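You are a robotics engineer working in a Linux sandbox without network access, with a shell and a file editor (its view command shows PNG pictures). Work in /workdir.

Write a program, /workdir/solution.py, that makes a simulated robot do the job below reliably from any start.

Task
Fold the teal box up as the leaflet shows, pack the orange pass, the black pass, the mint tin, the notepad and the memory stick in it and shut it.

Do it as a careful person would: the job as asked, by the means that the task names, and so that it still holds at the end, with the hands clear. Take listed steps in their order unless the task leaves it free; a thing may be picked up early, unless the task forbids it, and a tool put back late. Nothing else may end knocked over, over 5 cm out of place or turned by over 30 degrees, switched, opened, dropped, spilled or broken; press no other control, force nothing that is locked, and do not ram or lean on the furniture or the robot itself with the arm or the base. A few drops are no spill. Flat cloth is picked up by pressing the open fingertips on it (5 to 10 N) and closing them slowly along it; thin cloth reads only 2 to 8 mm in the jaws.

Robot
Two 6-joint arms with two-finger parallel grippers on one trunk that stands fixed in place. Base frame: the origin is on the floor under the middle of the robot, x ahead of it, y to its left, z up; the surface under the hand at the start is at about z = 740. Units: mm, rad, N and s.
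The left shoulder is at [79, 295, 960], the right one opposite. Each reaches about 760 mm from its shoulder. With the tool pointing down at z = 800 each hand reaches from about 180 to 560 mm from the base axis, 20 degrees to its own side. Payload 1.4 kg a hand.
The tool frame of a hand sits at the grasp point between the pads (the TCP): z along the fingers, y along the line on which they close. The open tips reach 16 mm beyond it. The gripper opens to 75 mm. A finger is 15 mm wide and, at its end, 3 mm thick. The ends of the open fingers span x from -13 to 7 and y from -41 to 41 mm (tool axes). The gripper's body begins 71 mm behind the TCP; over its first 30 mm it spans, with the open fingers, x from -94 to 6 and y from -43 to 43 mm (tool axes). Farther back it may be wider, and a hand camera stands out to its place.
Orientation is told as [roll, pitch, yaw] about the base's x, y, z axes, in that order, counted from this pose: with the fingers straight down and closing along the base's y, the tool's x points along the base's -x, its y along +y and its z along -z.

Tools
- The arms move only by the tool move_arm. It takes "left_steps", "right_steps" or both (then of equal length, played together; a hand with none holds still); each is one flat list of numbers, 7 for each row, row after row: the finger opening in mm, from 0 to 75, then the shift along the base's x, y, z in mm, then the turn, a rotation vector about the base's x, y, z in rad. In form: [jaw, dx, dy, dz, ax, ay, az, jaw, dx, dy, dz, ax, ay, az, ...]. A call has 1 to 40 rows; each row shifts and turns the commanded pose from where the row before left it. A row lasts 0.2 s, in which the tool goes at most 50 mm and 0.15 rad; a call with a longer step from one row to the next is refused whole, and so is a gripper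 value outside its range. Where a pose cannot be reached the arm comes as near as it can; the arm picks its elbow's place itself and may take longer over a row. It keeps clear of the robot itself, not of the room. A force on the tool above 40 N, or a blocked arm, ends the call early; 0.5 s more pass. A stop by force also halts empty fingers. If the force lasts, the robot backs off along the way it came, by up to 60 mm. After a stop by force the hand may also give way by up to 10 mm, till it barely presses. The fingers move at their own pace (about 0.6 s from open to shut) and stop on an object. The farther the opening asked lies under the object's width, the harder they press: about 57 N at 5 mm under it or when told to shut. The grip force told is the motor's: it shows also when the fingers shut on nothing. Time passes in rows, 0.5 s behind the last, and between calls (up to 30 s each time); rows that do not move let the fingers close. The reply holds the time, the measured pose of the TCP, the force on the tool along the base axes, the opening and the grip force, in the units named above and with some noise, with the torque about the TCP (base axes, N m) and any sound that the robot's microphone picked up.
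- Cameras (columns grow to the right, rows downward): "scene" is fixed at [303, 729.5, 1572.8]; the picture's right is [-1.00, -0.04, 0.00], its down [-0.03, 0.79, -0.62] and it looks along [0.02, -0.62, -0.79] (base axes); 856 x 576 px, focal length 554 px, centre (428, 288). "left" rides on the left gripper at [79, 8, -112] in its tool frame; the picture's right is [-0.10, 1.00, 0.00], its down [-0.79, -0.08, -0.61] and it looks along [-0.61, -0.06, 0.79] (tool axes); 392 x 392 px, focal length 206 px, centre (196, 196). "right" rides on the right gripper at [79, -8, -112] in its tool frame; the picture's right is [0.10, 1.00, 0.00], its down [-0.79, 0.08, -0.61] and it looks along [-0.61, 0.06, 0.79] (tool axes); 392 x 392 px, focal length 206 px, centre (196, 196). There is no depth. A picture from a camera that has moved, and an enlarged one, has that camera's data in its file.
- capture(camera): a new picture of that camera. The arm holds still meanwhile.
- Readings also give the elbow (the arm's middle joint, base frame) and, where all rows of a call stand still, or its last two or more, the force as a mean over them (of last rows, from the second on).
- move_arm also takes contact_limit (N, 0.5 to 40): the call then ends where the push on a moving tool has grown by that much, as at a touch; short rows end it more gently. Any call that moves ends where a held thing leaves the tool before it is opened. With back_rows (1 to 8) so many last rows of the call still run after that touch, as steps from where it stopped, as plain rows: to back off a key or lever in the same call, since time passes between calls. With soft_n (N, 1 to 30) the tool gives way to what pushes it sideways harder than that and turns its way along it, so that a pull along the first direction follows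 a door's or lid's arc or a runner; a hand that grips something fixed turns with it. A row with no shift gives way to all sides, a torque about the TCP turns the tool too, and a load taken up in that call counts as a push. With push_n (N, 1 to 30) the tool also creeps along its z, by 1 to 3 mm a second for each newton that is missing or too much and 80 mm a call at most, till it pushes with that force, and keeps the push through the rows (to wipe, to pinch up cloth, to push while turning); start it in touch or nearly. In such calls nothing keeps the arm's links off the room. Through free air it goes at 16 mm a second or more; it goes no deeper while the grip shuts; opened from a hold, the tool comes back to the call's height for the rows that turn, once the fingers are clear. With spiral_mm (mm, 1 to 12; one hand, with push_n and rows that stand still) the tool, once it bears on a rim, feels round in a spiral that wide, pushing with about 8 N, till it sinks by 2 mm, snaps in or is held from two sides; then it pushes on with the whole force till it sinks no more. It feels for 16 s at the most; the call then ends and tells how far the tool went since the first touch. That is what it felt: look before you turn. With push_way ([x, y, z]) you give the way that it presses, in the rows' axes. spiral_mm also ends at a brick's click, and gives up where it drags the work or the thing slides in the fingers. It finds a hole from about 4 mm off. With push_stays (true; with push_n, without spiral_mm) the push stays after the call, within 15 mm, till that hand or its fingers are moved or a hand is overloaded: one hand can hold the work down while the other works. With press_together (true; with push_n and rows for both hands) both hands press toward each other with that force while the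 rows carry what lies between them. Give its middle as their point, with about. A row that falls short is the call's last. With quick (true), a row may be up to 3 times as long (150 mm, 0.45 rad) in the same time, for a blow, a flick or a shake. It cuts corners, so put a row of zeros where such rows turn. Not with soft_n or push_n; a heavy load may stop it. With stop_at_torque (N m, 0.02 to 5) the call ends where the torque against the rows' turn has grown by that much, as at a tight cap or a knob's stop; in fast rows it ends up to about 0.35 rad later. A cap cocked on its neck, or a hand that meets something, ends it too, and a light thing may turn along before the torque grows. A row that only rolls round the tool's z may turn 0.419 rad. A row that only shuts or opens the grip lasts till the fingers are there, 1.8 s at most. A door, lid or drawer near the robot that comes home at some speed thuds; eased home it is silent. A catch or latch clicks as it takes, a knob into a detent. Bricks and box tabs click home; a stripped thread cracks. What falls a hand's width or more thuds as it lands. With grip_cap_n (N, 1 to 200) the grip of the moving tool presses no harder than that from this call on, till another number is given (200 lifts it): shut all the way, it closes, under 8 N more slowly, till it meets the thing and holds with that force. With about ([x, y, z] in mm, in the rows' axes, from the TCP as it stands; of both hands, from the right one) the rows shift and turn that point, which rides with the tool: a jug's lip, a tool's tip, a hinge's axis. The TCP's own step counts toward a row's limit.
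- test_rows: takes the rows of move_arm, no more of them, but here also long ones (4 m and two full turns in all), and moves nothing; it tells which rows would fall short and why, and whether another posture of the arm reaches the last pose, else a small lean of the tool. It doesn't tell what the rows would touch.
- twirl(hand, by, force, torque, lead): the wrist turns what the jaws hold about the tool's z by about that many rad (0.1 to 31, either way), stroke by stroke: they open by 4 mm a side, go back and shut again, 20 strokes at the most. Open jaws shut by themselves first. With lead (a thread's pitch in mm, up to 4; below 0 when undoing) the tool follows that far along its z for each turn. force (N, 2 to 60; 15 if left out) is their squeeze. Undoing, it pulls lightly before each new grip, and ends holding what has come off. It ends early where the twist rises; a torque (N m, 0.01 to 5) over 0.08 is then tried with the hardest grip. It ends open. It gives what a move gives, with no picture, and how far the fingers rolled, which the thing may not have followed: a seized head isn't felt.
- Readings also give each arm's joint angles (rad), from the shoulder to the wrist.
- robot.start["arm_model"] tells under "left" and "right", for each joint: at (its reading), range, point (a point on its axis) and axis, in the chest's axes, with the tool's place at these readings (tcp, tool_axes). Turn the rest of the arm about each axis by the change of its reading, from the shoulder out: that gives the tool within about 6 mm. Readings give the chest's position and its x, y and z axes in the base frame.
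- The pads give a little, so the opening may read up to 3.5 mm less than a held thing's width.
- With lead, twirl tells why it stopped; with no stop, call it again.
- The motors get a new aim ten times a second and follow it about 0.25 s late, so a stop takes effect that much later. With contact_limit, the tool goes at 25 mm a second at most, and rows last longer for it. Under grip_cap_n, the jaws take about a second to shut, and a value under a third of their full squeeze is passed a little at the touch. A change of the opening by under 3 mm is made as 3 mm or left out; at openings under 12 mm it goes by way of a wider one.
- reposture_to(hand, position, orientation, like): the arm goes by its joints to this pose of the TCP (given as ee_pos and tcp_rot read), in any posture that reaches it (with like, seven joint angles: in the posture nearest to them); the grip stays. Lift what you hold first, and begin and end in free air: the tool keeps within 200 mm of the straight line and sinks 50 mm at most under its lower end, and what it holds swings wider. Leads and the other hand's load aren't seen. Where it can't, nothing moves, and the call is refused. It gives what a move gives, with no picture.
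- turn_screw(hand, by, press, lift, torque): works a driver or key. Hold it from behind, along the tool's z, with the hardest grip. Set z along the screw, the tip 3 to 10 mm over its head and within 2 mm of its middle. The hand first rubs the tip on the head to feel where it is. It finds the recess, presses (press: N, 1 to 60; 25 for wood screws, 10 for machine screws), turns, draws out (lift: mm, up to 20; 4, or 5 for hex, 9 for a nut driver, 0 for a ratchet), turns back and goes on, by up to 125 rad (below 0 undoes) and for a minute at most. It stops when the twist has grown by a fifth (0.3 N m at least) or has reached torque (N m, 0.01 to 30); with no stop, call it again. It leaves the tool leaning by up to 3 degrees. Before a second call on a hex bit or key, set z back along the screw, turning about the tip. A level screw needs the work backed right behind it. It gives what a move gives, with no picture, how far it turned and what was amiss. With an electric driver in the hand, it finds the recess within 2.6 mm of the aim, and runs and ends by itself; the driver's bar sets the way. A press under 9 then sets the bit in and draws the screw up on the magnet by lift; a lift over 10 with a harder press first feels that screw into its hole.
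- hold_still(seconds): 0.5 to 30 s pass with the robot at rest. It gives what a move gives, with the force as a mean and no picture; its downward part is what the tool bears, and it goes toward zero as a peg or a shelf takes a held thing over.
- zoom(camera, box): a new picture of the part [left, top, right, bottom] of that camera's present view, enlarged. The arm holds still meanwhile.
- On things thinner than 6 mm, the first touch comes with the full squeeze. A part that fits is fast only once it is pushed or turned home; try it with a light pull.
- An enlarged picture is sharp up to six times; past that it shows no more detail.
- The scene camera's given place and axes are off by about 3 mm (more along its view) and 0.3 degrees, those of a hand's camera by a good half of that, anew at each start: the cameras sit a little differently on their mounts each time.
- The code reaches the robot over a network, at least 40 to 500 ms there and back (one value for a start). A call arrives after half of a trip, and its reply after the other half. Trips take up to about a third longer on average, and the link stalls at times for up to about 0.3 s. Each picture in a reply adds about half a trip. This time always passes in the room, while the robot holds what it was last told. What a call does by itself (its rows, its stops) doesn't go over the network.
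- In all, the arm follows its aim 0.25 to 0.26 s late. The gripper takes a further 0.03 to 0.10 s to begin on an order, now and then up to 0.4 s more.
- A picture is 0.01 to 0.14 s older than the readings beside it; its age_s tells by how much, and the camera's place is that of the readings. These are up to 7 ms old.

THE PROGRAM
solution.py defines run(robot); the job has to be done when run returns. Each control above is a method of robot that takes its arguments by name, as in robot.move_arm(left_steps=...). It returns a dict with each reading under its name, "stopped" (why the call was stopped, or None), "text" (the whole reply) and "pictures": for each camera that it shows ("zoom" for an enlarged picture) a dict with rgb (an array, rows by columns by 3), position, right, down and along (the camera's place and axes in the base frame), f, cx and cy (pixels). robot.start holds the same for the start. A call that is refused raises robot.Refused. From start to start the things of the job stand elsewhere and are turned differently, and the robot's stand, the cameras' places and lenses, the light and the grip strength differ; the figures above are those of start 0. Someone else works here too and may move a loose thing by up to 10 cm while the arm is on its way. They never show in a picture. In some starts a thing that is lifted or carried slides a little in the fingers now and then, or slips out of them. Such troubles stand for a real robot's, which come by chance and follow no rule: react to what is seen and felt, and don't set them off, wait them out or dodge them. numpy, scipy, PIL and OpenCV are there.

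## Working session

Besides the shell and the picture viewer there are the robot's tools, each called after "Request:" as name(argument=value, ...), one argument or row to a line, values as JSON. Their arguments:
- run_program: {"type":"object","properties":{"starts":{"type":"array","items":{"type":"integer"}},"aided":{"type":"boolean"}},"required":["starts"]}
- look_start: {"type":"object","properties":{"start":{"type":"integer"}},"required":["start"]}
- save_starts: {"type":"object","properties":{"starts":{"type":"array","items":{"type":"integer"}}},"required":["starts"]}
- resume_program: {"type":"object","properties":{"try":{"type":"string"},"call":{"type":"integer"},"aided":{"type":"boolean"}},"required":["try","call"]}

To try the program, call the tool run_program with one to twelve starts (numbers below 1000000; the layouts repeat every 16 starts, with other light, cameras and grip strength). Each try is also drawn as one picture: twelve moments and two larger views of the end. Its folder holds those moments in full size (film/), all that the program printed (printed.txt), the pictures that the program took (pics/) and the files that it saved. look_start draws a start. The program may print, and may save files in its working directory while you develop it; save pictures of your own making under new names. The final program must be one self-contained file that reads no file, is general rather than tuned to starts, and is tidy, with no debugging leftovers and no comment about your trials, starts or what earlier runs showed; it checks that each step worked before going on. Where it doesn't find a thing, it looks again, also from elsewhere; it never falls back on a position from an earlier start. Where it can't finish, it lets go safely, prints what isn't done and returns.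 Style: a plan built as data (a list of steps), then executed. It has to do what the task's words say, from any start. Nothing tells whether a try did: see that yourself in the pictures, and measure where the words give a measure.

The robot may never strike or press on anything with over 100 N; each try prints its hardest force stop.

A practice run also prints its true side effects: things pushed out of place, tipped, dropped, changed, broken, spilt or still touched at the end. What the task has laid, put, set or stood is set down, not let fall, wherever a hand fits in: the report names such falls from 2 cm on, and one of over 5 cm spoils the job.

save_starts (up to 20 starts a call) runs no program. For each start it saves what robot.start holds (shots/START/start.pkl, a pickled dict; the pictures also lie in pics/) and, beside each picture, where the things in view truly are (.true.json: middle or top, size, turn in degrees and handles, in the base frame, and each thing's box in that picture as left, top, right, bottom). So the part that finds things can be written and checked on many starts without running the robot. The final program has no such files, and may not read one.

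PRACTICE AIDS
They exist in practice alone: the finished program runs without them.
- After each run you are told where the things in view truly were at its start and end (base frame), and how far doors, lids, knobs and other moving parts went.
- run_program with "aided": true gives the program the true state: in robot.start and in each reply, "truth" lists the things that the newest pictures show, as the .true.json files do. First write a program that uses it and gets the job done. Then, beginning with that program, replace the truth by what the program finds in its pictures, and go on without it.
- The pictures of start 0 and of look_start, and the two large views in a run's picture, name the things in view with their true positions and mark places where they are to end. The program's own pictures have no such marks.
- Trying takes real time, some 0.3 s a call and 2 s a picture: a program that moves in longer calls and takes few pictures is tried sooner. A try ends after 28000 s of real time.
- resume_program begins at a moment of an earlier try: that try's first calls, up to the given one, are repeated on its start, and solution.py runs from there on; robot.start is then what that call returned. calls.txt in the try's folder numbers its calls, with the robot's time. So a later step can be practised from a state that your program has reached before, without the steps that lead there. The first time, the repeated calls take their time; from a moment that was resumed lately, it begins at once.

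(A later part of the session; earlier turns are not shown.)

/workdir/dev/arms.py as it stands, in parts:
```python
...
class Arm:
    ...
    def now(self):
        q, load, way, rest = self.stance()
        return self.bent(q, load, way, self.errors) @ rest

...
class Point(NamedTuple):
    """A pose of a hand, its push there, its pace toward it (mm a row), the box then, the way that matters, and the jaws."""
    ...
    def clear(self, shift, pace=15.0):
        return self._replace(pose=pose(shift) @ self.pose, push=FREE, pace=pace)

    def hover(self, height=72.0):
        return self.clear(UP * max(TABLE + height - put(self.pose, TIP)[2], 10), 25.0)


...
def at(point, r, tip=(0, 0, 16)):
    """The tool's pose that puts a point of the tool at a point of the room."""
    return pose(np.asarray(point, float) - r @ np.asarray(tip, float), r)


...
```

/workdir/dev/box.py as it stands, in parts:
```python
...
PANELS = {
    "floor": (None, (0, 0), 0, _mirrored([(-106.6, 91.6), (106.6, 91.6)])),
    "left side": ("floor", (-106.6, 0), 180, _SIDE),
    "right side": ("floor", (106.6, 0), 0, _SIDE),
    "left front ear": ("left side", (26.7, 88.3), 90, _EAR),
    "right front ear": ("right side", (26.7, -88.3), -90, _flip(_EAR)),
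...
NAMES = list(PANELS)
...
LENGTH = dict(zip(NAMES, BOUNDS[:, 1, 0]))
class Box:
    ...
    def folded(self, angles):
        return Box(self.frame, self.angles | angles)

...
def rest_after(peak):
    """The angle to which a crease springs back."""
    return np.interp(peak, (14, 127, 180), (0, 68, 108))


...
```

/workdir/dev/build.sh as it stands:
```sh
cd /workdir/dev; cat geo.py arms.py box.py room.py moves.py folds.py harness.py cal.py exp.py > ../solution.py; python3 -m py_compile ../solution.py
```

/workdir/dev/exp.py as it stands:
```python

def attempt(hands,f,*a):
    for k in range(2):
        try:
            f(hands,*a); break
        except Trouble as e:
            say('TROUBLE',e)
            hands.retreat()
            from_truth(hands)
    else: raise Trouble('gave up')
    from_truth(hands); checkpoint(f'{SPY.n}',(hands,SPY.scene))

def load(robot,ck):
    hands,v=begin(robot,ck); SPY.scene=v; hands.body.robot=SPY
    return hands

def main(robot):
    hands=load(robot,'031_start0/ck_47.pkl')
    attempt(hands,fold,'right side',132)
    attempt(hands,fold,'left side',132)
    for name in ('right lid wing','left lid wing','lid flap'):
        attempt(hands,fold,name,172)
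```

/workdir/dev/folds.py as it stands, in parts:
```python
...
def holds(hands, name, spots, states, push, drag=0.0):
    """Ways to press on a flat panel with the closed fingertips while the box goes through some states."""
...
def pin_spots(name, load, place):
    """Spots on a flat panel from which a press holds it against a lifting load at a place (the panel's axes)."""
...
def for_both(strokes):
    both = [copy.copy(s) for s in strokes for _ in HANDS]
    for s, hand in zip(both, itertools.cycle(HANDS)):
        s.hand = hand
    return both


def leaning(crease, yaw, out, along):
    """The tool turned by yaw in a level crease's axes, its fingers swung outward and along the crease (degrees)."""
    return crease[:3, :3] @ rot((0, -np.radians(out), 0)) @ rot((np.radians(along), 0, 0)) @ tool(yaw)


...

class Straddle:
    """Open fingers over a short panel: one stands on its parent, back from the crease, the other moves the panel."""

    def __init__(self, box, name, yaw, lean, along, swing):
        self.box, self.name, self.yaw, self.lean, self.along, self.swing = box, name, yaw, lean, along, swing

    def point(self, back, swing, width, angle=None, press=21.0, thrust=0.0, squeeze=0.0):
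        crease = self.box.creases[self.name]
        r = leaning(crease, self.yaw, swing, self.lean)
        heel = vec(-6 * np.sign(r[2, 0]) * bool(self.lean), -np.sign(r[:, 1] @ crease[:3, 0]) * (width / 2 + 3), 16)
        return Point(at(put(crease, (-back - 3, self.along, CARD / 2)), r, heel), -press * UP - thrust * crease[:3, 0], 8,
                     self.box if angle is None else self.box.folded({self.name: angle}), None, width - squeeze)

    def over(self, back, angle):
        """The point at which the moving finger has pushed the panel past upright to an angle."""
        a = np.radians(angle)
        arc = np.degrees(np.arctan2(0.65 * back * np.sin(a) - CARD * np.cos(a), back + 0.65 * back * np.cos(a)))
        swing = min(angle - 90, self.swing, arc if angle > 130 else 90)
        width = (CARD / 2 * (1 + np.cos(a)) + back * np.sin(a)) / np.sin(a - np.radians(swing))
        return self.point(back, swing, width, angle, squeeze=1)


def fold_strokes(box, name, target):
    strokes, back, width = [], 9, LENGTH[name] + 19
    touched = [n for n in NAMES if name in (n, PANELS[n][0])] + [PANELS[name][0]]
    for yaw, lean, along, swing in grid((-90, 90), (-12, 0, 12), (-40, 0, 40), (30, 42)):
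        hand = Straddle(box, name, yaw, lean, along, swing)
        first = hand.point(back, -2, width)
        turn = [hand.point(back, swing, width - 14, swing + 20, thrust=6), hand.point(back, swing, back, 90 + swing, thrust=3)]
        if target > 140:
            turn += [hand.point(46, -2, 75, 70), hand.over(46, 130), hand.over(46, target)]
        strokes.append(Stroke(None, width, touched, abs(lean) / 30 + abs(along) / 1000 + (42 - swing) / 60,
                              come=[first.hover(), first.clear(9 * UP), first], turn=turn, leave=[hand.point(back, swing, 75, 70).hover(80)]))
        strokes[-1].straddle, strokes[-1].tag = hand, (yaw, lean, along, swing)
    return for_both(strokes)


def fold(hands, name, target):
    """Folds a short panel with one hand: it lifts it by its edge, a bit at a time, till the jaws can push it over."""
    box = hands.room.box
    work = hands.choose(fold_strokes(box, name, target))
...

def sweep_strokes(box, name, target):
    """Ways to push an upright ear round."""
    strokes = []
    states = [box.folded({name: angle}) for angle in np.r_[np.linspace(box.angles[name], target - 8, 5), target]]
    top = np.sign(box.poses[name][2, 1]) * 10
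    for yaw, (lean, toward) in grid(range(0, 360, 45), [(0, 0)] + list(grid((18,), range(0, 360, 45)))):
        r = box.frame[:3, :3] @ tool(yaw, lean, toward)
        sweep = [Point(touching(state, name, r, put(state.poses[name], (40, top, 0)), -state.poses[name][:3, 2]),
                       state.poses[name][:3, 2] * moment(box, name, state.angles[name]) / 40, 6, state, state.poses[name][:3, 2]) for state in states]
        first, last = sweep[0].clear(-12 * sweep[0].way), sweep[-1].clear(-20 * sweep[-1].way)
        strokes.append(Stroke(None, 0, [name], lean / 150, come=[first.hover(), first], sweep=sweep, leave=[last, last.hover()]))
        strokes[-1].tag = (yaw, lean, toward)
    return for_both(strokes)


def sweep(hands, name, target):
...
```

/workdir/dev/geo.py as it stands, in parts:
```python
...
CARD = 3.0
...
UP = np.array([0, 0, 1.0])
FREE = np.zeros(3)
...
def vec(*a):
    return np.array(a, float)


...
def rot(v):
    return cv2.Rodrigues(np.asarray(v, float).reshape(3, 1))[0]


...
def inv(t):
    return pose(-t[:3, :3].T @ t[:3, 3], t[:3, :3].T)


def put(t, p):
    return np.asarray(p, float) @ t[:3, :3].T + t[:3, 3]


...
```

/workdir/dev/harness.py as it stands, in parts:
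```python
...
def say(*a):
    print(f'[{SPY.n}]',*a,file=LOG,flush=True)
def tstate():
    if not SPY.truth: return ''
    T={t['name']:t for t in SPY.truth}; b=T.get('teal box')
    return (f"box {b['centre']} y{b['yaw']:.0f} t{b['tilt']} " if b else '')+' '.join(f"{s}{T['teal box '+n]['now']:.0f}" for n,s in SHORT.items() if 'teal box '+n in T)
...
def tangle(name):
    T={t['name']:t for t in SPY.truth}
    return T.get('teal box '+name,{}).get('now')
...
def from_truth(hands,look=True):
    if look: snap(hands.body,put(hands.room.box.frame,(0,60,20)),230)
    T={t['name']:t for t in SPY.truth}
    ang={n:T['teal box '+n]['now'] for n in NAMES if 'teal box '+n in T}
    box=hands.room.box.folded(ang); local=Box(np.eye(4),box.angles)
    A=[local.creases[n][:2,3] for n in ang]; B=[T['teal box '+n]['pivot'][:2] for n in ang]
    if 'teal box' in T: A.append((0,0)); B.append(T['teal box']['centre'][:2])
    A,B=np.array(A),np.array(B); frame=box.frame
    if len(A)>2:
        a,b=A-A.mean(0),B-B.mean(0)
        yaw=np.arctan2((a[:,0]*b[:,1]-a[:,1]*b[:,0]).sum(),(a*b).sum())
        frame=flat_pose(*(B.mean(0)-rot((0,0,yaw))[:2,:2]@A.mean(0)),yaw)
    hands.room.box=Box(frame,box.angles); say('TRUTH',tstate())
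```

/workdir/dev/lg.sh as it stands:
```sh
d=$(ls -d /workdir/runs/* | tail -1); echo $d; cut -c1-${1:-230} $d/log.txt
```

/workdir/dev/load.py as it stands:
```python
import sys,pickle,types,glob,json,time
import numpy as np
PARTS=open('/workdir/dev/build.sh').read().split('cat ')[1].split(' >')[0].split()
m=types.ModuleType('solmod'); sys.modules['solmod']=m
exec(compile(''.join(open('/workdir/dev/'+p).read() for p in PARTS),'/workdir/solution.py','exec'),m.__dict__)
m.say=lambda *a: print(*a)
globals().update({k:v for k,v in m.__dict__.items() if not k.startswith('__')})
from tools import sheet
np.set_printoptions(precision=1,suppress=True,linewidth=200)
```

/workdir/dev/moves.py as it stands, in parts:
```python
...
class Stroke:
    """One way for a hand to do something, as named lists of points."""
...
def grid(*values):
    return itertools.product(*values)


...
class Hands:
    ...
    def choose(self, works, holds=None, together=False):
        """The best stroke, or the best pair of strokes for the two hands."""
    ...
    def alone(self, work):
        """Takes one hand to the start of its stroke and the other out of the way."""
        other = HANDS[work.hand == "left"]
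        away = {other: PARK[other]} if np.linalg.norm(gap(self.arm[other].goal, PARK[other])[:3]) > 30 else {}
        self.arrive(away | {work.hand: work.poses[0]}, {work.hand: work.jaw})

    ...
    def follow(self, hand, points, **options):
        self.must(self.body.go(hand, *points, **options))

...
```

```bash
cd /workdir/dev; sh lg.sh 120 | head -90
```

```text
/workdir/runs/034_start0
[47] choose 0.58 right [-90   0 -40  42] 0.62
[50] grip 0.1 w 60.8 G 16.0 a -3.0 in [-10. -36.   6.] F [ 2. -2. 21.] 386.0, -125.  y-2
[51] turn 34.9 w 58.0 G 8.3 a 28.0 in [ -6. -37.   5.] F [ 4. -2. 23.] 386.0, -125.  y-2
[52] rest 12.3 w 71.3 G 0.0 a 27.0 in [ -9. -40.  11.] F [-4. -0. -0.] 386.0, -125.  y-2
[53] grip 12.8 w 62.3 G 15.2 a -2.0 in [-11. -37.   5.] F [ 6. -2. 23.] 387.0, -125.  y-2
[54] STOP stopped in row 10 (right hand): the force on the tool passed its limit at 40 N (the readings are from after th
[54] TROUBLE the arm was stopped (stopped in row 10 (right hand): the force on the tool passed its limit at 40 N (the re
[57] anchor left [ 0.1  0.  -0.1] 
[58] anchor right [0.  0.3 0.2] 
[59] TRUTH box [378.0, -121.0, 742.0] y-3 t0 Ls0 Rs30 Lf0 Rf0 Rb0 F0 T-0 I-0 B-0
[59] choose 0.9 right [-90   0 -40  42] 0.94
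[61] grip 30.4 w 55.1 G 9.7 a -2.0 in [-11. -38.   5.] F [ 3. -2. 21.] 379.0, -121.  y-3
[62] turn 80.8 w 39.2 G 8.7 a 44.0 in [ -3. -38.   8.] F [ 4. -0. 18.] 375.0, -120.  y-4
[63] rest 40.2 w 71.3 G 0.0 a 43.0 in [ -7. -41.  13.] F [ 2. -0. -4.] 374.0, -120.  y-4
[64] grip 70.6 w 16.9 G 2.6 a -6.0 in [ -8. -37.   5.] F [-1. -2. 22.] 375.0, -120.  y-4
[65] turn 132.9 w 2.2 G 56.5 a 43.0 in [-10. -39.   3.] F [ 0. -1. 21.] 375.0, -120.  y-4
[66] rest 70.7 w 71.6 G 0.0 a 42.0 in [ -6. -39.  12.] F [ 1. -0. -0.] 375.0, -120.  y-4
[68] TRUTH box [375.0, -120.0, 742.0] y-4 t0 Ls0 Rs71 Lf0 Rf-0 Rb0 F0 T-0 I-0 B-0
[68] CHECKPOINT 68
[68] choose 0.29 right [-90   0   0  30] 0.49
[71] grip 0.6 w 58.3 G 8.4 a -2.0 in [-6.  3.  2.] F [-8.  1. 20.] 374.0, -120.  y-4
[72] turn 0.2 w 54.0 G 0.2 a 26.0 in [-14.  -1.   5.] F [-8. -2. 17.] 389.0, -119.  y-4
[73] rest 0.2 w 71.6 G 0.0 a 27.0 in [-11.   0.  10.] F [-2. -2. -0.] 388.0, -119.  y-4
[74] grip -0.0 w 52.6 G 0.1 a -2.0 in [-7.  3.  2.] F [-6.  1. 20.] 387.0, -119.  y-4
[75] turn -0.0 w 18.4 G 0.0 a 25.0 in [-21.  -2.   5.] F [ 2.  1. 16.] 407.0, -117.  y-4
[76] rest 0.0 w 71.3 G 0.0 a 30.0 in [-12.   1.   9.] F [-1. -1. -2.] 405.0, -117.  y-4
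[77] grip -0.0 w 41.4 G 1.3 a -3.0 in [-7.  4.  2.] F [-3.  1. 18.] 404.0, -117.  y-4
[78] turn -0.0 w 2.9 G 0.1 a 28.0 in [-4.  2.  6.] F [ 1.  3. 14.] 403.0, -117.  y-4
[79] rest -0.0 w 71.6 G 0.0 a 30.0 in [-8. -0. 10.] F [ 1. -0. -1.] 403.0, -117.  y-4
[81] TRUTH box [403.0, -117.0, 742.0] y-4 t0 Ls-0 Rs70 Lf0 Lb0 F0 T-0 I-0 B0 Lw0
[81] CHECKPOINT 81
[81] choose -0.15 left [ 90 -12  40  42] 0.29
[81] route 0.19
[84] grip 0.0 w 55.4 G 9.2 a -2.0 in [-10.  30.   6.] F [ 7.  0. 21.] 403.0, -117.  y-5
[85] turn 36.7 w 51.8 G 7.7 a 28.0 in [-9. 29.  8.] F [ 6.  1. 23.] 403.0, -117.  y-4
[86] rest 13.6 w 63.4 G 0.0 a 27.0 in [-9. 34. 12.] F [-0.  1. -2.] 404.0, -117.  y-5
[87] grip 13.9 w 54.0 G 10.4 a -2.0 in [-10.  29.   6.] F [ 6.  0. 21.] 404.0, -117.  y-5
[88] turn 60.9 w 40.7 G 5.9 a 44.0 in [-3. 31. 10.] F [ 7. -1. 17.] 402.0, -117.  y-4
[89] rest 29.0 w 63.4 G 0.0 a 42.0 in [-10.  35.  14.] F [-2. -1. -1.] 401.0, -117.  y-4
[90] grip 29.5 w 40.7 G 10.4 a -3.0 in [-8. 29.  5.] F [ 5. -0. 21.] 401.0, -117.  y-4
[91] turn 80.5 w 33.8 G 10.3 a 45.0 in [-5. 31. 10.] F [ 4.  0. 18.] 401.0, -117.  y-4
[92] rest 40.3 w 63.7 G 0.0 a 42.0 in [-10.  33.  13.] F [ 1. -1. -2.] 401.0, -117.  y-4
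[93] grip 71.8 w 15.5 G 2.8 a -5.0 in [-9. 29.  5.] F [ 4.  1. 22.] 402.0, -117.  y-4
[94] turn 129.6 w 2.9 G 3.3 a 43.0 in [-7. 31.  8.] F [ 3.  2. 21.] 402.0, -117.  y-4
[95] rest 69.1 w 63.7 G 0.1 a 42.0 in [-10.  34.  12.] F [-1.  1. -1.] 402.0, -117.  y-4
[96] over 171.2 w 10.8 G 0.0 a 25.0 in [-45.  30.   7.] F [-5.  1. 23.] 403.0, -117.  y-4
[98] rest 89.2 w 63.0 G 0.1 a 5.0 in [-44.  32.  14.] F [-1.  1. -4.] 403.0, -117.  y-4
[100] TRUTH box [403.0, -117.0, 742.0] y-4 t0 Rs70 Lb0 Rb0 B-0 Lid0 Lw0 Rw89 Fl0
[100] CHECKPOINT 100
[100] choose 0.5 left [ 90   0 -40  30] 0.74
[103] grip 0.8 w 50.4 G 15.5 a -2.0 in [ -8. -43.   3.] F [-6. -0. 21.] 403.0, -117.  y-4
[104] turn 34.4 w 47.2 G 7.7 a 28.0 in [ -3. -42.   6.] F [-7.  1. 17.] 403.0, -117.  y-4
[105] rest 12.1 w 62.6 G 0.1 a 27.0 in [ -9. -39.  11.] F [-1.  1. -1.] 403.0, -117.  y-4
[106] grip 12.1 w 48.6 G 14.5 a -2.0 in [ -6. -43.   3.] F [-5. -1. 19.] 403.0, -117.  y-4
[107] turn 45.7 w 40.7 G 12.7 a 32.0 in [  0. -42.   6.] F [-5.  0. 16.] 404.0, -118.  y-4
[108] rest 20.3 w 63.4 G 0.0 a 30.0 in [ -9. -38.  11.] F [-0.  1. -2.] 404.0, -118.  y-4
[109] grip 20.5 w 43.2 G 14.6 a -3.0 in [ -6. -44.   3.] F [-7.  2. 20.] 404.0, -118.  y-4
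[110] turn 55.1 w 38.9 G 9.4 a 31.0 in [ -1. -43.   6.] F [-8.  0. 18.] 404.0, -118.  y-4
[111] rest 24.7 w 63.7 G 0.1 a 30.0 in [ -9. -38.  12.] F [-0.  1. -2.] 404.0, -118.  y-4
[112] grip 24.8 w 42.1 G 14.0 a -3.0 in [ -6. -42.   3.] F [-5.  0. 20.] 404.0, -118.  y-4
[113] turn 59.3 w 37.4 G 15.9 a 31.0 in [ -2. -41.   6.] F [-5.  1. 18.] 404.0, -118.  y-4
[114] rest 28.4 w 63.4 G 0.0 a 30.0 in [ -8. -39.  11.] F [ 1.  0. -2.] 404.0, -118.  y-4
[115] grip 28.7 w 39.2 G 12.7 a -2.0 in [ -6. -42.   3.] F [-4.  0. 20.] 404.0, -118.  y-4
[116] turn 64.1 w 36.0 G 13.6 a 31.0 in [ -2. -41.   6.] F [-4. -0. 18.] 404.0, -118.  y-4
[117] rest 32.1 w 63.4 G 0.1 a 30.0 in [ -8. -38.  11.] F [-0.  1. -1.] 404.0, -118.  y-4
[118] grip 54.5 w 24.5 G 6.0 a -4.0 in [ -7. -42.   3.] F [-2.  0. 17.] 404.0, -118.  y-4
[119] turn 107.3 w 5.0 G 8.6 a 25.0 in [-22. -38.   5.] F [-2. -1. 20.] 422.0, -123.  y-5
[120] rest 56.0 w 63.4 G 0.2 a 30.0 in [-10. -39.  10.] F [ 4. -2. -3.] 419.0, -120.  y-3
[121] over 117.5 w 12.6 G 4.4 a 27.0 in [-29. -40.   6.] F [ 2. -1. 17.] 419.0, -121.  y-4
[123] rest 63.8 w 62.6 G 0.1 a 5.0 in [-44. -38.  11.] F [ 4. -3. -2.] 420.0, -121.  y-4
[125] TRUTH box [420.0, -121.0, 742.0] y-4 t0 Ls0 Lb0 Rb0 I0 B-0 Lid0 Lw64 Rw89 Fl0
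[125] CHECKPOINT 125
[125] choose 0.78 left [-90   0  40  42] 0.82
[127] grip 0.3 w 52.6 G 15.4 a -3.0 in [-8. 43.  3.] F [ 4.  6. 21.] 420.0, -119.  y-4
[128] turn 34.7 w 47.9 G 7.8 a 28.0 in [-4. 43.  6.] F [-0.  7. 18.] 420.0, -121.  y-4
[129] rest 12.7 w 63.4 G 0.1 a 28.0 in [-7. 41. 10.] F [-2.  0. -1.] 420.0, -121.  y-4
[130] grip 12.7 w 52.6 G 13.9 a -3.0 in [-11.  43.   3.] F [-1.  5. 20.] 420.0, -119.  y-4
[131] turn 59.5 w 40.0 G 5.5 a 44.0 in [-2. 42.  9.] F [-3. 10. 18.] 420.0, -125.  y-4
[132] rest 27.9 w 63.0 G 0.1 a 43.0 in [-7. 39. 13.] F [-0.  1. -1.] 420.0, -126.  y-4
[133] grip 28.4 w 42.5 G 11.2 a -3.0 in [-10.  44.   3.] F [ 0.  6. 20.] 420.0, -124.  y-4
[134] turn 77.7 w 35.3 G 8.9 a 44.0 in [-4. 43.  8.] F [ 1.  3. 18.] 419.0, -125.  y-4
[135] rest 38.7 w 62.6 G 0.0 a 43.0 in [-8. 39. 12.] F [ 6. -5. -3.] 419.0, -125.  y-4
[136] grip 71.8 w 14.4 G 2.2 a -5.0 in [-10.  44.   3.] F [-3.  4. 20.] 419.0, -124.  y-4
[137] turn 130.8 w 2.9 G 0.1 a 43.0 in [-6. 43.  8.] F [-0.  3. 19.] 419.0, -124.  y-4
[138] rest 69.0 w 63.0 G 0.1 a 43.0 in [-8. 41. 12.] F [-3.  4. -0.] 419.0, -124.  y-4
[139] over 167.2 w 12.2 G 7.4 a 26.0 in [-41.  42.   5.] F [ 3. -4. 19.] 419.0, -123.  y-4
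[141] rest 87.4 w 62.6 G 0.1 a 5.0 in [-44.  41.  10.] F [-3. -0. -2.] 419.0, -124.  y-4
[143] TRUTH box [419.0, -124.0, 742.0] y-4 t0 Ls0 Lb0 Rb0 I0 B-0 Lid0 Lw64 Rw89 Fl87
[143] CHECKPOINT 143
```

```bash
cd /workdir/dev
python3 - <<'E'
s=open('box.py').read()
s=s.replace("np.interp(peak, (14, 127, 180), (0, 68, 108))","np.interp(peak, (14, 130, 170), (0, 69.5, 89))")
open('box.py','w').write(s)
s=open('folds.py').read()
a=s.index('class Straddle'); b=s.index('def sweep_strokes')
s=s[:a]+'''class Straddle:
    """Open fingers over a short panel: one stands on its parent, back from the crease, the other moves the panel."""

    def __init__(self, box, name, yaw, lean, along):
        self.box, self.name, self.yaw, self.lean, self.along = box, name, yaw, lean, along
        self.length = LENGTH[name]

    def point(self, back, swing, width, angle=None, press=22.0, thrust=0.0, squeeze=0.0, twist=0.0):
        crease = self.box.creases[self.name]
        r = rot(UP * np.radians(twist)) @ leaning(crease, self.yaw, swing, self.lean)
        heel = vec(-6 * np.sign(r[2, 0]) * bool(self.lean), -np.sign(r[:, 1] @ crease[:3, 0]) * (width / 2 + 3), 16)
        return Point(at(put(crease, (-back - 3, self.along, CARD / 2)), r, heel), -press * UP - thrust * crease[:3, 0], 8,
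                     self.box if angle is None else self.box.folded({self.name: angle}), None, width - squeeze)

    def land(self, back, width):
        first = self.point(back, -3.5, width)
        return [first.clear(8 * UP), first.clear(FREE, 3), first]

    def pry(self, width):
        """Lifts the flat panel by the grip of one pad on its edge."""
        return [self.point(9, swing, width, swing + 6, thrust=3, squeeze=7) for swing in np.linspace(-3, 27, 7)]

    def erect(self):
        """Shuts the jaws on the lifted edge. Their wriggling lets it slide up the pad."""
        start = 13 + self.length * np.cos(np.radians(self.box.angles[self.name]))
        widths = np.r_[start - vec(0, 0, 0, 1, 1, 2, 3, 4, 5, 6), np.arange(start - 9, 14, -4)]
        return [self.point(12, -2, width, 60, thrust=2, squeeze=6, twist=twist)
                for width, twist in zip(widths, itertools.cycle((0, 0, 7, 0, -7, 0, 7, 0, -7, 0, 7, 0, -7, 0)))]

    def over(self, back, angle):
        """The point at which the moving finger has pushed the panel past upright to an angle."""
        a = np.radians(angle)
        arc = np.degrees(np.arctan2(0.65 * back * np.sin(a) - CARD * np.cos(a), back + 0.65 * back * np.cos(a)))
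        swing = min(angle - 90, 30, arc if angle > 130 else 90)
        width = (CARD / 2 * (1 + np.cos(a)) + back * np.sin(a)) / np.sin(a - np.radians(swing))
        return self.point(back, swing, width, angle, squeeze=2)

    def release(self, back, swing, width, jaw):
        opening = [self.point(back, swing, w, press=16) for w in np.linspace(width, jaw, int(jaw - width) // 9 + 2)[1:]]
        return opening + opening[-1:] + [opening[-1].clear(FREE, 8), opening[-1].clear(8 * UP)]


def fold_strokes(box, name, peak):
    strokes, jaw = [], LENGTH[name] + 22
    touched = [n for n in NAMES if name in (n, PANELS[n][0])] + [PANELS[name][0]]
    for yaw, lean, along in grid((-90, 90), (-12, 0, 12), (-40, 0, 40)):
        hand = Straddle(box, name, yaw, lean, along)
        land = hand.land(9, jaw)
        turn = [hand.pry(jaw - 13)[-1], hand.over(12, 120), hand.over(44, 125), hand.over(44, peak)]
        strokes.append(Stroke(None, jaw, touched, abs(lean) / 30 + abs(along) / 1000, come=[land[0].hover(), land[0], land[2]], turn=turn,
                              leave=[hand.point(44, 5, 75, 70).hover(80)]))
        strokes[-1].straddle, strokes[-1].tag = hand, (yaw, lean, along)
    return for_both(strokes)


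def fold(hands, name, peak):
    """Folds a short panel with one hand, in three strokes."""
    work = hands.choose(fold_strokes(hands.room.box, name, peak))
    hand, arm, fingers = work.hand, hands.arm[work.hand], work.straddle
    def rep(what):
        t = inv(fingers.box.creases[name]) @ arm.now()
        s = np.sign(t[0, 1])
        say(what, tangle(name), 'w', arm.width, 'G', hands.body.reply[hand+'_grip_force'], 'a', np.degrees(np.arctan2(t[0, 2], -t[2, 2])).round(), 'in', put(t, (0, -s * arm.width / 2, 16)).round(),
            'F', arm.force.round(), tstate()[5:17],tstate()[26:30])

    hands.alone(work)
    for _ in range(6):
        rest = fingers.box.angles[name]
        if rest < 7:
            grip = fingers.point(9, -3.5, fingers.length + 9, thrust=3, squeeze=8)
            hands.follow(hand, fingers.land(9, work.jaw) + [grip] * 4, grip_cap_n=15)
            rep('grip')
            hands.follow(hand, fingers.pry(arm.width))
            rep('pry')
            hands.follow(hand, fingers.release(9, 27, arm.width, work.jaw))
        elif rest < 52:
            hands.follow(hand, fingers.land(12, work.jaw) + fingers.erect(), grip_cap_n=14)
            rep('erect')
            hands.follow(hand, [fingers.point(12, swing, arm.width, squeeze=6) for swing in np.linspace(0, 30, 7)])
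            rep('turn')
            hands.follow(hand, fingers.release(12, 30, arm.width, work.jaw))
        else:
            back = min(46, 66 - fingers.length * np.cos(np.radians(rest)))
            over = [fingers.over(back, angle) for angle in np.arange(peak, 89, -6)]
            closing = [fingers.point(back, 0, width, squeeze=1) for width in np.arange(70, back + 2, -5)]
            hands.follow(hand, fingers.land(back, 75) + closing + over[::-1] + over[:1] * 2, grip_cap_n=18)
            rep('over')
            hands.follow(hand, over[1::2] + fingers.release(back, 0, back + 2, 75))
        from_truth(hands, False); fingers.box = hands.room.box
        if fingers.box.angles[name] > rest_after(peak) - 5:
            break
    hands.follow(hand, [Point(arm.goal).hover(90)])


'''+s[b:]
open('folds.py','w').write(s)
s=open('harness.py').read()
s=s.replace("say('TRUTH',tstate())","say('TRUTH',tstate()) if look else None")
open('harness.py','w').write(s)
s=open('exp.py').read()
s=s.replace("side',132","side',136")
open('exp.py','w').write(s)
E
sh build.sh
```

```text
(no output)
```

Request:
resume_program(
  try="runs/031_start0",
  call=47,
  aided=true,
)

```text
start 0: the program ran to its end; ended at 411 s after 85 calls; force stops 0; side effects: none; picture: runs/035_start0/film.png
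truly, at the start (base frame, mm): teal box middle [365.0, -128.0, 741.0], turned -2.0 degrees; orange pass middle [271.0, -389.0, 748.0], turned -129.0 degrees; teal box inside top [365.0, -126.0, 743.0], turned -2.0 degrees; black pass middle [449.0, -418.0, 748.0], turned 164.0 degrees; mint tin middle [298.0, 353.0, 749.0], turned -4.0 degrees; notepad middle [403.0, 476.0, 749.0], turned -64.0 degrees; memory stick middle [384.0, 349.0, 749.0], turned 103.0 degrees; teal box lid flap middle [379.0, 212.0, 741.0], turned to 0.0 degrees (shut 90.0, open 0.0); teal box lid middle [374.0, 104.0, 741.0], turned to 0.0 degrees (shut 90.0, open 0.0); teal box right lid wing middle [497.0, 102.0, 741.0], turned to 0.0 degrees (shut 90.0, open 0.0); teal box left lid wing middle [252.0, 112.0, 741.0], turned to 0.0 degrees (shut 90.0, open 0.0); teal box left side middle [232.0, -122.0, 741.0], turned to 0.0 degrees (shut 90.0, open 0.0); teal box left back ear middle [237.0, -5.0, 741.0], turned to 0.0 degrees (shut 90.0, open 0.0); teal box back wall middle [370.0, -9.0, 741.0], turned to -0.0 degrees (shut 90.0, open 0.0); teal box left front ear middle [227.0, -239.0, 741.0], turned to -0.0 degrees (shut 90.0, open 0.0); teal box right back ear middle [502.0, -16.0, 741.0], turned to 0.0 degrees (shut 90.0, open 0.0)
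truly, at the end (base frame, mm): teal box middle [388.0, -110.0, 742.0], turned -6.0 degrees; orange pass middle [271.0, -389.0, 748.0], turned -129.0 degrees; teal box inside top [389.0, -109.0, 743.0], turned -6.0 degrees; black pass middle [449.0, -418.0, 748.0], turned 164.0 degrees; mint tin middle [298.0, 353.0, 749.0], turned -4.0 degrees; notepad middle [403.0, 476.0, 749.0], turned -64.0 degrees; memory stick middle [384.0, 349.0, 749.0], turned 103.0 degrees; teal box lid flap middle [420.0, 207.0, 764.0], turned to 86.8 degrees (shut 90.0, open 0.0); teal box left lid wing middle [309.0, 133.0, 762.0], turned to 87.0 degrees (shut 90.0, open 0.0); teal box lid middle [412.0, 120.0, 741.0], turned to 0.0 degrees (shut 90.0, open 0.0); teal box right lid wing middle [515.0, 113.0, 762.0], turned to 84.8 degrees (shut 90.0, open 0.0); teal box back wall middle [400.0, 7.0, 742.0], turned to -0.0 degrees (shut 90.0, open 0.0); teal box left back ear middle [284.0, 18.0, 766.0], turned to 0.0 degrees (shut 90.0, open 0.0); teal box right back ear middle [515.0, -5.0, 766.0], turned to 0.0 degrees (shut 90.0, open 0.0); teal box inner wall middle [371.0, -287.0, 742.0], turned to 0.0 degrees (shut 90.0, open 0.0); teal box left side middle [272.0, -99.0, 766.0], turned to 68.0 degrees (shut 90.0, open 0.0)
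truly, parts that move: teal box lid flap turns from 90 (shut) to 0 (open) degrees: 0 at the start, 0 to 162.7 on the way, 86.8 at the end; teal box lid turns from 90 (shut) to 0 (open) degrees: 0 at the start, 0 to 0.1 on the way, 0 at the end; teal box right lid wing turns from 90 (shut) to 0 (open) degrees: 0 at the start, 0 to 162.9 on the way, 84.8 at the end; teal box left lid wing turns from 90 (shut) to 0 (open) degrees: 0 at the start, 0 to 161.2 on the way, 87 at the end; teal box left side turns from 90 (shut) to 0 (open) degrees: 0 at the start, 0 to 126.8 on the way, 68 at the end; teal box left back ear turns from 90 (shut) to 0 (open) degrees: 0 at the start, 0 to 0 on the way, 0 at the end; teal box back wall turns from 90 (shut) to 0 (open) degrees: -0 at the start, -0.1 to -0 on the way, -0 at the end; teal box left front ear turns from 90 (shut) to 0 (open) degrees: -0 at the start, -0 to -0 on the way, 0 at the end
```

```bash
cd /workdir/dev; sh lg.sh 120 | head -90
```

```text
/workdir/runs/035_start0
[47] choose 0.56 right [-90  12 -40] 1.00
[50] grip 0.0 w 56.2 G 11.4 a -3.0 in [ -3. -29.   7.] F [ 6. -2. 22.] 387.0, -124.  y-2
[51] pry 32.9 w 51.5 G 6.8 a 30.0 in [  0. -29.   8.] F [ 6. -2. 18.] 387.0, -124.  y-2
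[53] erect 20.9 w 48.6 G 7.2 a 0.0 in [ -7. -29.   8.] F [ 2. -1. 20.] 379.0, -126.  y-2
[54] turn 51.9 w 47.5 G 11.4 a 32.0 in [ -6. -29.   7.] F [ 2. -1. 20.] 379.0, -126.  y-2
[56] erect 56.8 w 32.0 G 5.8 a 0.0 in [ -5. -31.   7.] F [ 1. -2. 21.] 381.0, -123.  y-5
[57] turn 93.8 w 26.3 G 0.1 a 32.0 in [ -5. -32.   7.] F [ 2. -2. 18.] 381.0, -123.  y-5
[59] erect 85.7 w 14.0 G 9.1 a -5.0 in [-13. -30.   7.] F [ 3. -3. 22.] 380.0, -123.  y-5
[60] turn 120.7 w 9.0 G 3.4 a 31.0 in [-11. -32.   6.] F [-0. -2. 19.] 380.0, -123.  y-5
[62] over 128.4 w 28.4 G 2.5 a 32.0 in [-37. -32.   6.] F [-1. -2. 19.] 381.0, -123.  y-5
[64] over 129.3 w 31.0 G 1.2 a 32.0 in [-41. -33.   6.] F [-1. -0. 18.] 379.0, -122.  y-5
[67] TRUTH box [377.0, -121.0, 742.0] y-5 t0 Ls0 Rs71 Lf0 Rf0 Rb0 F0 T-0 I-0 B-0
[67] CHECKPOINT 67
[67] choose 0.56 right [-90   0 -40] 0.60
[69] grip 0.0 w 59.0 G 5.4 a -3.0 in [ -3. -38.   3.] F [-3.  2. 22.] 375.0, -121.  y-5
[70] pry 33.3 w 54.0 G 7.5 a 29.0 in [  1. -38.   5.] F [-7. -0. 20.] 375.0, -121.  y-5
[72] erect 21.2 w 48.6 G 15.5 a -1.0 in [-19. -41.   3.] F [-5.  1. 21.] 396.0, -114.  y-2
[73] turn 52.6 w 46.4 G 14.0 a 29.0 in [-16. -42.   6.] F [-3. -2. 20.] 396.0, -114.  y-2
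[75] erect 75.6 w 16.6 G 2.9 a -2.0 in [ -9. -37.   3.] F [-1.  4. 21.] 397.0, -114.  y-2
[76] turn 112.7 w 10.8 G 0.0 a 31.0 in [ -6. -39.   6.] F [-3. -2. 19.] 397.0, -114.  y-2
[78] over 126.8 w 25.9 G 2.0 a 32.0 in [-29. -37.   7.] F [ 0.  0. 20.] 396.0, -114.  y-2
[80] over 125.3 w 30.6 G 0.0 a 32.0 in [-34. -38.   8.] F [-3. -0. 20.] 399.0, -115.  y-2
[83] TRUTH box [402.0, -115.0, 742.0] y-2 t0 Ls68 Rs70 Lf0 Lb0 F0 T0 B0 Lid-0 Lw0
[83] CHECKPOINT 83
[83] choose 0.15 left [ 90 -12  40] 0.59
[83] route 0.22
[86] grip 0.0 w 50.4 G 9.1 a -3.0 in [-4. 31.  6.] F [ 7.  1. 21.] 403.0, -115.  y-3
[87] pry 9.6 w 42.8 G 0.1 a 29.0 in [-2. 31.  7.] F [ 3.  3. 21.] 403.0, -115.  y-3
[89] erect 16.5 w 45.7 G 13.0 a 0.0 in [-7. 28.  6.] F [ 3.  1. 20.] 397.0, -113.  y-3
[90] turn 48.3 w 41.4 G 6.4 a 33.0 in [-2. 30.  8.] F [ 2.  1. 20.] 397.0, -113.  y-3
[92] erect 48.4 w 33.8 G 7.9 a 1.0 in [-4. 30.  6.] F [ 0.  0. 22.] 397.0, -113.  y-3
[93] turn 86.7 w 27.4 G 0.0 a 33.0 in [-2. 31.  8.] F [ 2.  1. 18.] 397.0, -113.  y-3
[95] erect 85.9 w 11.9 G 9.8 a -2.0 in [-10.  30.   6.] F [ 5.  0. 21.] 398.0, -113.  y-3
[96] turn 121.4 w 7.9 G 3.6 a 32.0 in [-8. 32.  7.] F [ 0.  2. 20.] 398.0, -113.  y-3
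[98] over 162.9 w 14.0 G 16.7 a 27.0 in [-36.  34.   8.] F [-6.  2. 24.] 398.0, -113.  y-3
[101] TRUTH box [396.0, -114.0, 742.0] y-3 t0 Rs70 Lb0 Rb0 B-0 Lid0 Lw0 Rw85 Fl0
[101] CHECKPOINT 101
[101] choose 0.93 left [ 90   0 -40] 0.97
[104] grip 0.1 w 49.0 G 8.4 a -3.0 in [ -5. -43.   3.] F [-5. -4. 22.] 396.0, -114.  y-3
[105] pry 31.6 w 43.2 G 5.1 a 29.0 in [  1. -44.   5.] F [-5.  1. 17.] 397.0, -114.  y-3
[107] erect 22.3 w 44.6 G 11.6 a 1.0 in [ -8. -46.   3.] F [-5. -4. 23.] 405.0, -112.  y-2
[108] turn 53.9 w 40.0 G 6.0 a 32.0 in [ -3. -46.   6.] F [-5.  1. 20.] 405.0, -112.  y-2
[110] erect 68.3 w 18.7 G 3.5 a -1.0 in [ -6. -45.   3.] F [-2. -2. 20.] 411.0, -110.  y-1
[111] turn 106.4 w 13.0 G 0.1 a 32.0 in [ -3. -44.   6.] F [-4.  0. 20.] 411.0, -110.  y-1
[113] over 150.0 w 14.0 G 17.3 a 28.0 in [-29. -41.   8.] F [ 4. -1. 20.] 411.0, -110.  y-1
[115] over 161.2 w 14.4 G 17.9 a 26.0 in [-37. -41.   6.] F [ 5. -2. 19.] 413.0, -110.  y-2
[118] TRUTH box [415.0, -110.0, 742.0] y-2 t0 Ls68 Lf0 Lb0 Rb0 B-0 Lid0 Lw87 Rw85 Fl0
[118] CHECKPOINT 118
[118] choose 0.96 left [-90   0  40] 1.00
[120] grip 0.1 w 54.0 G 3.4 a -3.0 in [-6. 42.  3.] F [ 3.  5. 23.] 414.0, -106.  y-2
[121] pry 34.4 w 48.2 G 7.4 a 27.0 in [-2. 42.  5.] F [-1.  5. 20.] 414.0, -106.  y-2
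[123] erect 24.1 w 45.0 G 12.5 a 0.0 in [-12.  43.   3.] F [ 0.  8. 23.] 392.0, -111.  y-6
[124] turn 57.9 w 40.3 G 5.2 a 31.0 in [-5. 43.  5.] F [-2.  2. 20.] 392.0, -111.  y-6
[126] erect 77.8 w 15.1 G 2.1 a -2.0 in [-9. 47.  3.] F [-0.  5. 22.] 389.0, -109.  y-6
[127] turn 116.5 w 8.3 G 0.1 a 31.0 in [-6. 47.  6.] F [-3.  3. 21.] 389.0, -109.  y-6
[129] over 162.7 w 13.7 G 15.4 a 28.0 in [-34.  44.   6.] F [ 2. -3. 19.] 389.0, -108.  y-6
[132] TRUTH box [388.0, -110.0, 742.0] y-6 t0 Ls68 Lb0 Rb0 I0 B-0 Lid0 Lw87 Rw85 Fl87
[132] CHECKPOINT 132
```

```bash
cd /workdir/dev
python3 - <<'E'
s=open('folds.py').read()
s=s.replace("np.r_[np.linspace(box.angles[name], target - 8, 5), target]","np.r_[np.linspace(box.angles[name], target - 10, 7), target]")
s=s.replace("sweep[-1].clear(-20 * sweep[-1].way)","sweep[-3].clear(-22 * sweep[-3].way)")
s=s.replace("leave=[last, last.hover()]))\n        strokes[-1].tag = (yaw, lean, toward)","leave=[sweep[-3].clear(FREE), last, last.hover(85)]))\n        strokes[-1].tag = (yaw, lean, toward)")
s=s.replace("come=[first.hover(), first], sweep","come=[first.hover(85), first], sweep")
open('folds.py','w').write(s)
s=open('exp.py').read()
a=s.index("def main")
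s=s[:a]+'''def main(robot):
    hands=load(robot,'035_start0/ck_132.pkl')
    for name in ('left front ear','right front ear','left back ear','right back ear'):
        attempt(hands,sweep,name,140)
'''
open('exp.py','w').write(s)
E
sh build.sh; cat > plan_test.py <<'E'
from load import *
m.say=lambda *a: print(*a,end=' | ')
n,(h,v)=pickle.load(open('/workdir/runs/035_start0/ck_132.pkl','rb'))
for name in ('left front ear','right front ear','left back ear','right back ear'):
    box=h.room.box; t=time.time()
    try: h.choose(sweep_strokes(box,name,140),holds(h,"floor",pin_spots("floor",0,FREE),[box,box.folded({name:140})],-14*UP))
    except Trouble: print('none',end=' | ')
    print(time.time()-t)
E
python3 plan_test.py
```

```text
choose 0.52 right [ 90  18 135] 0.72 left [ 26.  62.  45.  18. -25.] 1.00 | 3.0024144649505615
choose 0.95 right [270   0   0] 0.98 left [-77.  62. -45.   0.   0.] 1.00 | 2.3832314014434814
choose 0.85 left [270  18 270] 1.00 right [ 77. -62.  90.   0.   0.] 1.00 | 3.820911169052124
choose -0.07 left [225  18 315] 0.08 right [-77. -62. -90.   0.   0.] 1.00 | 2.5311923027038574
```

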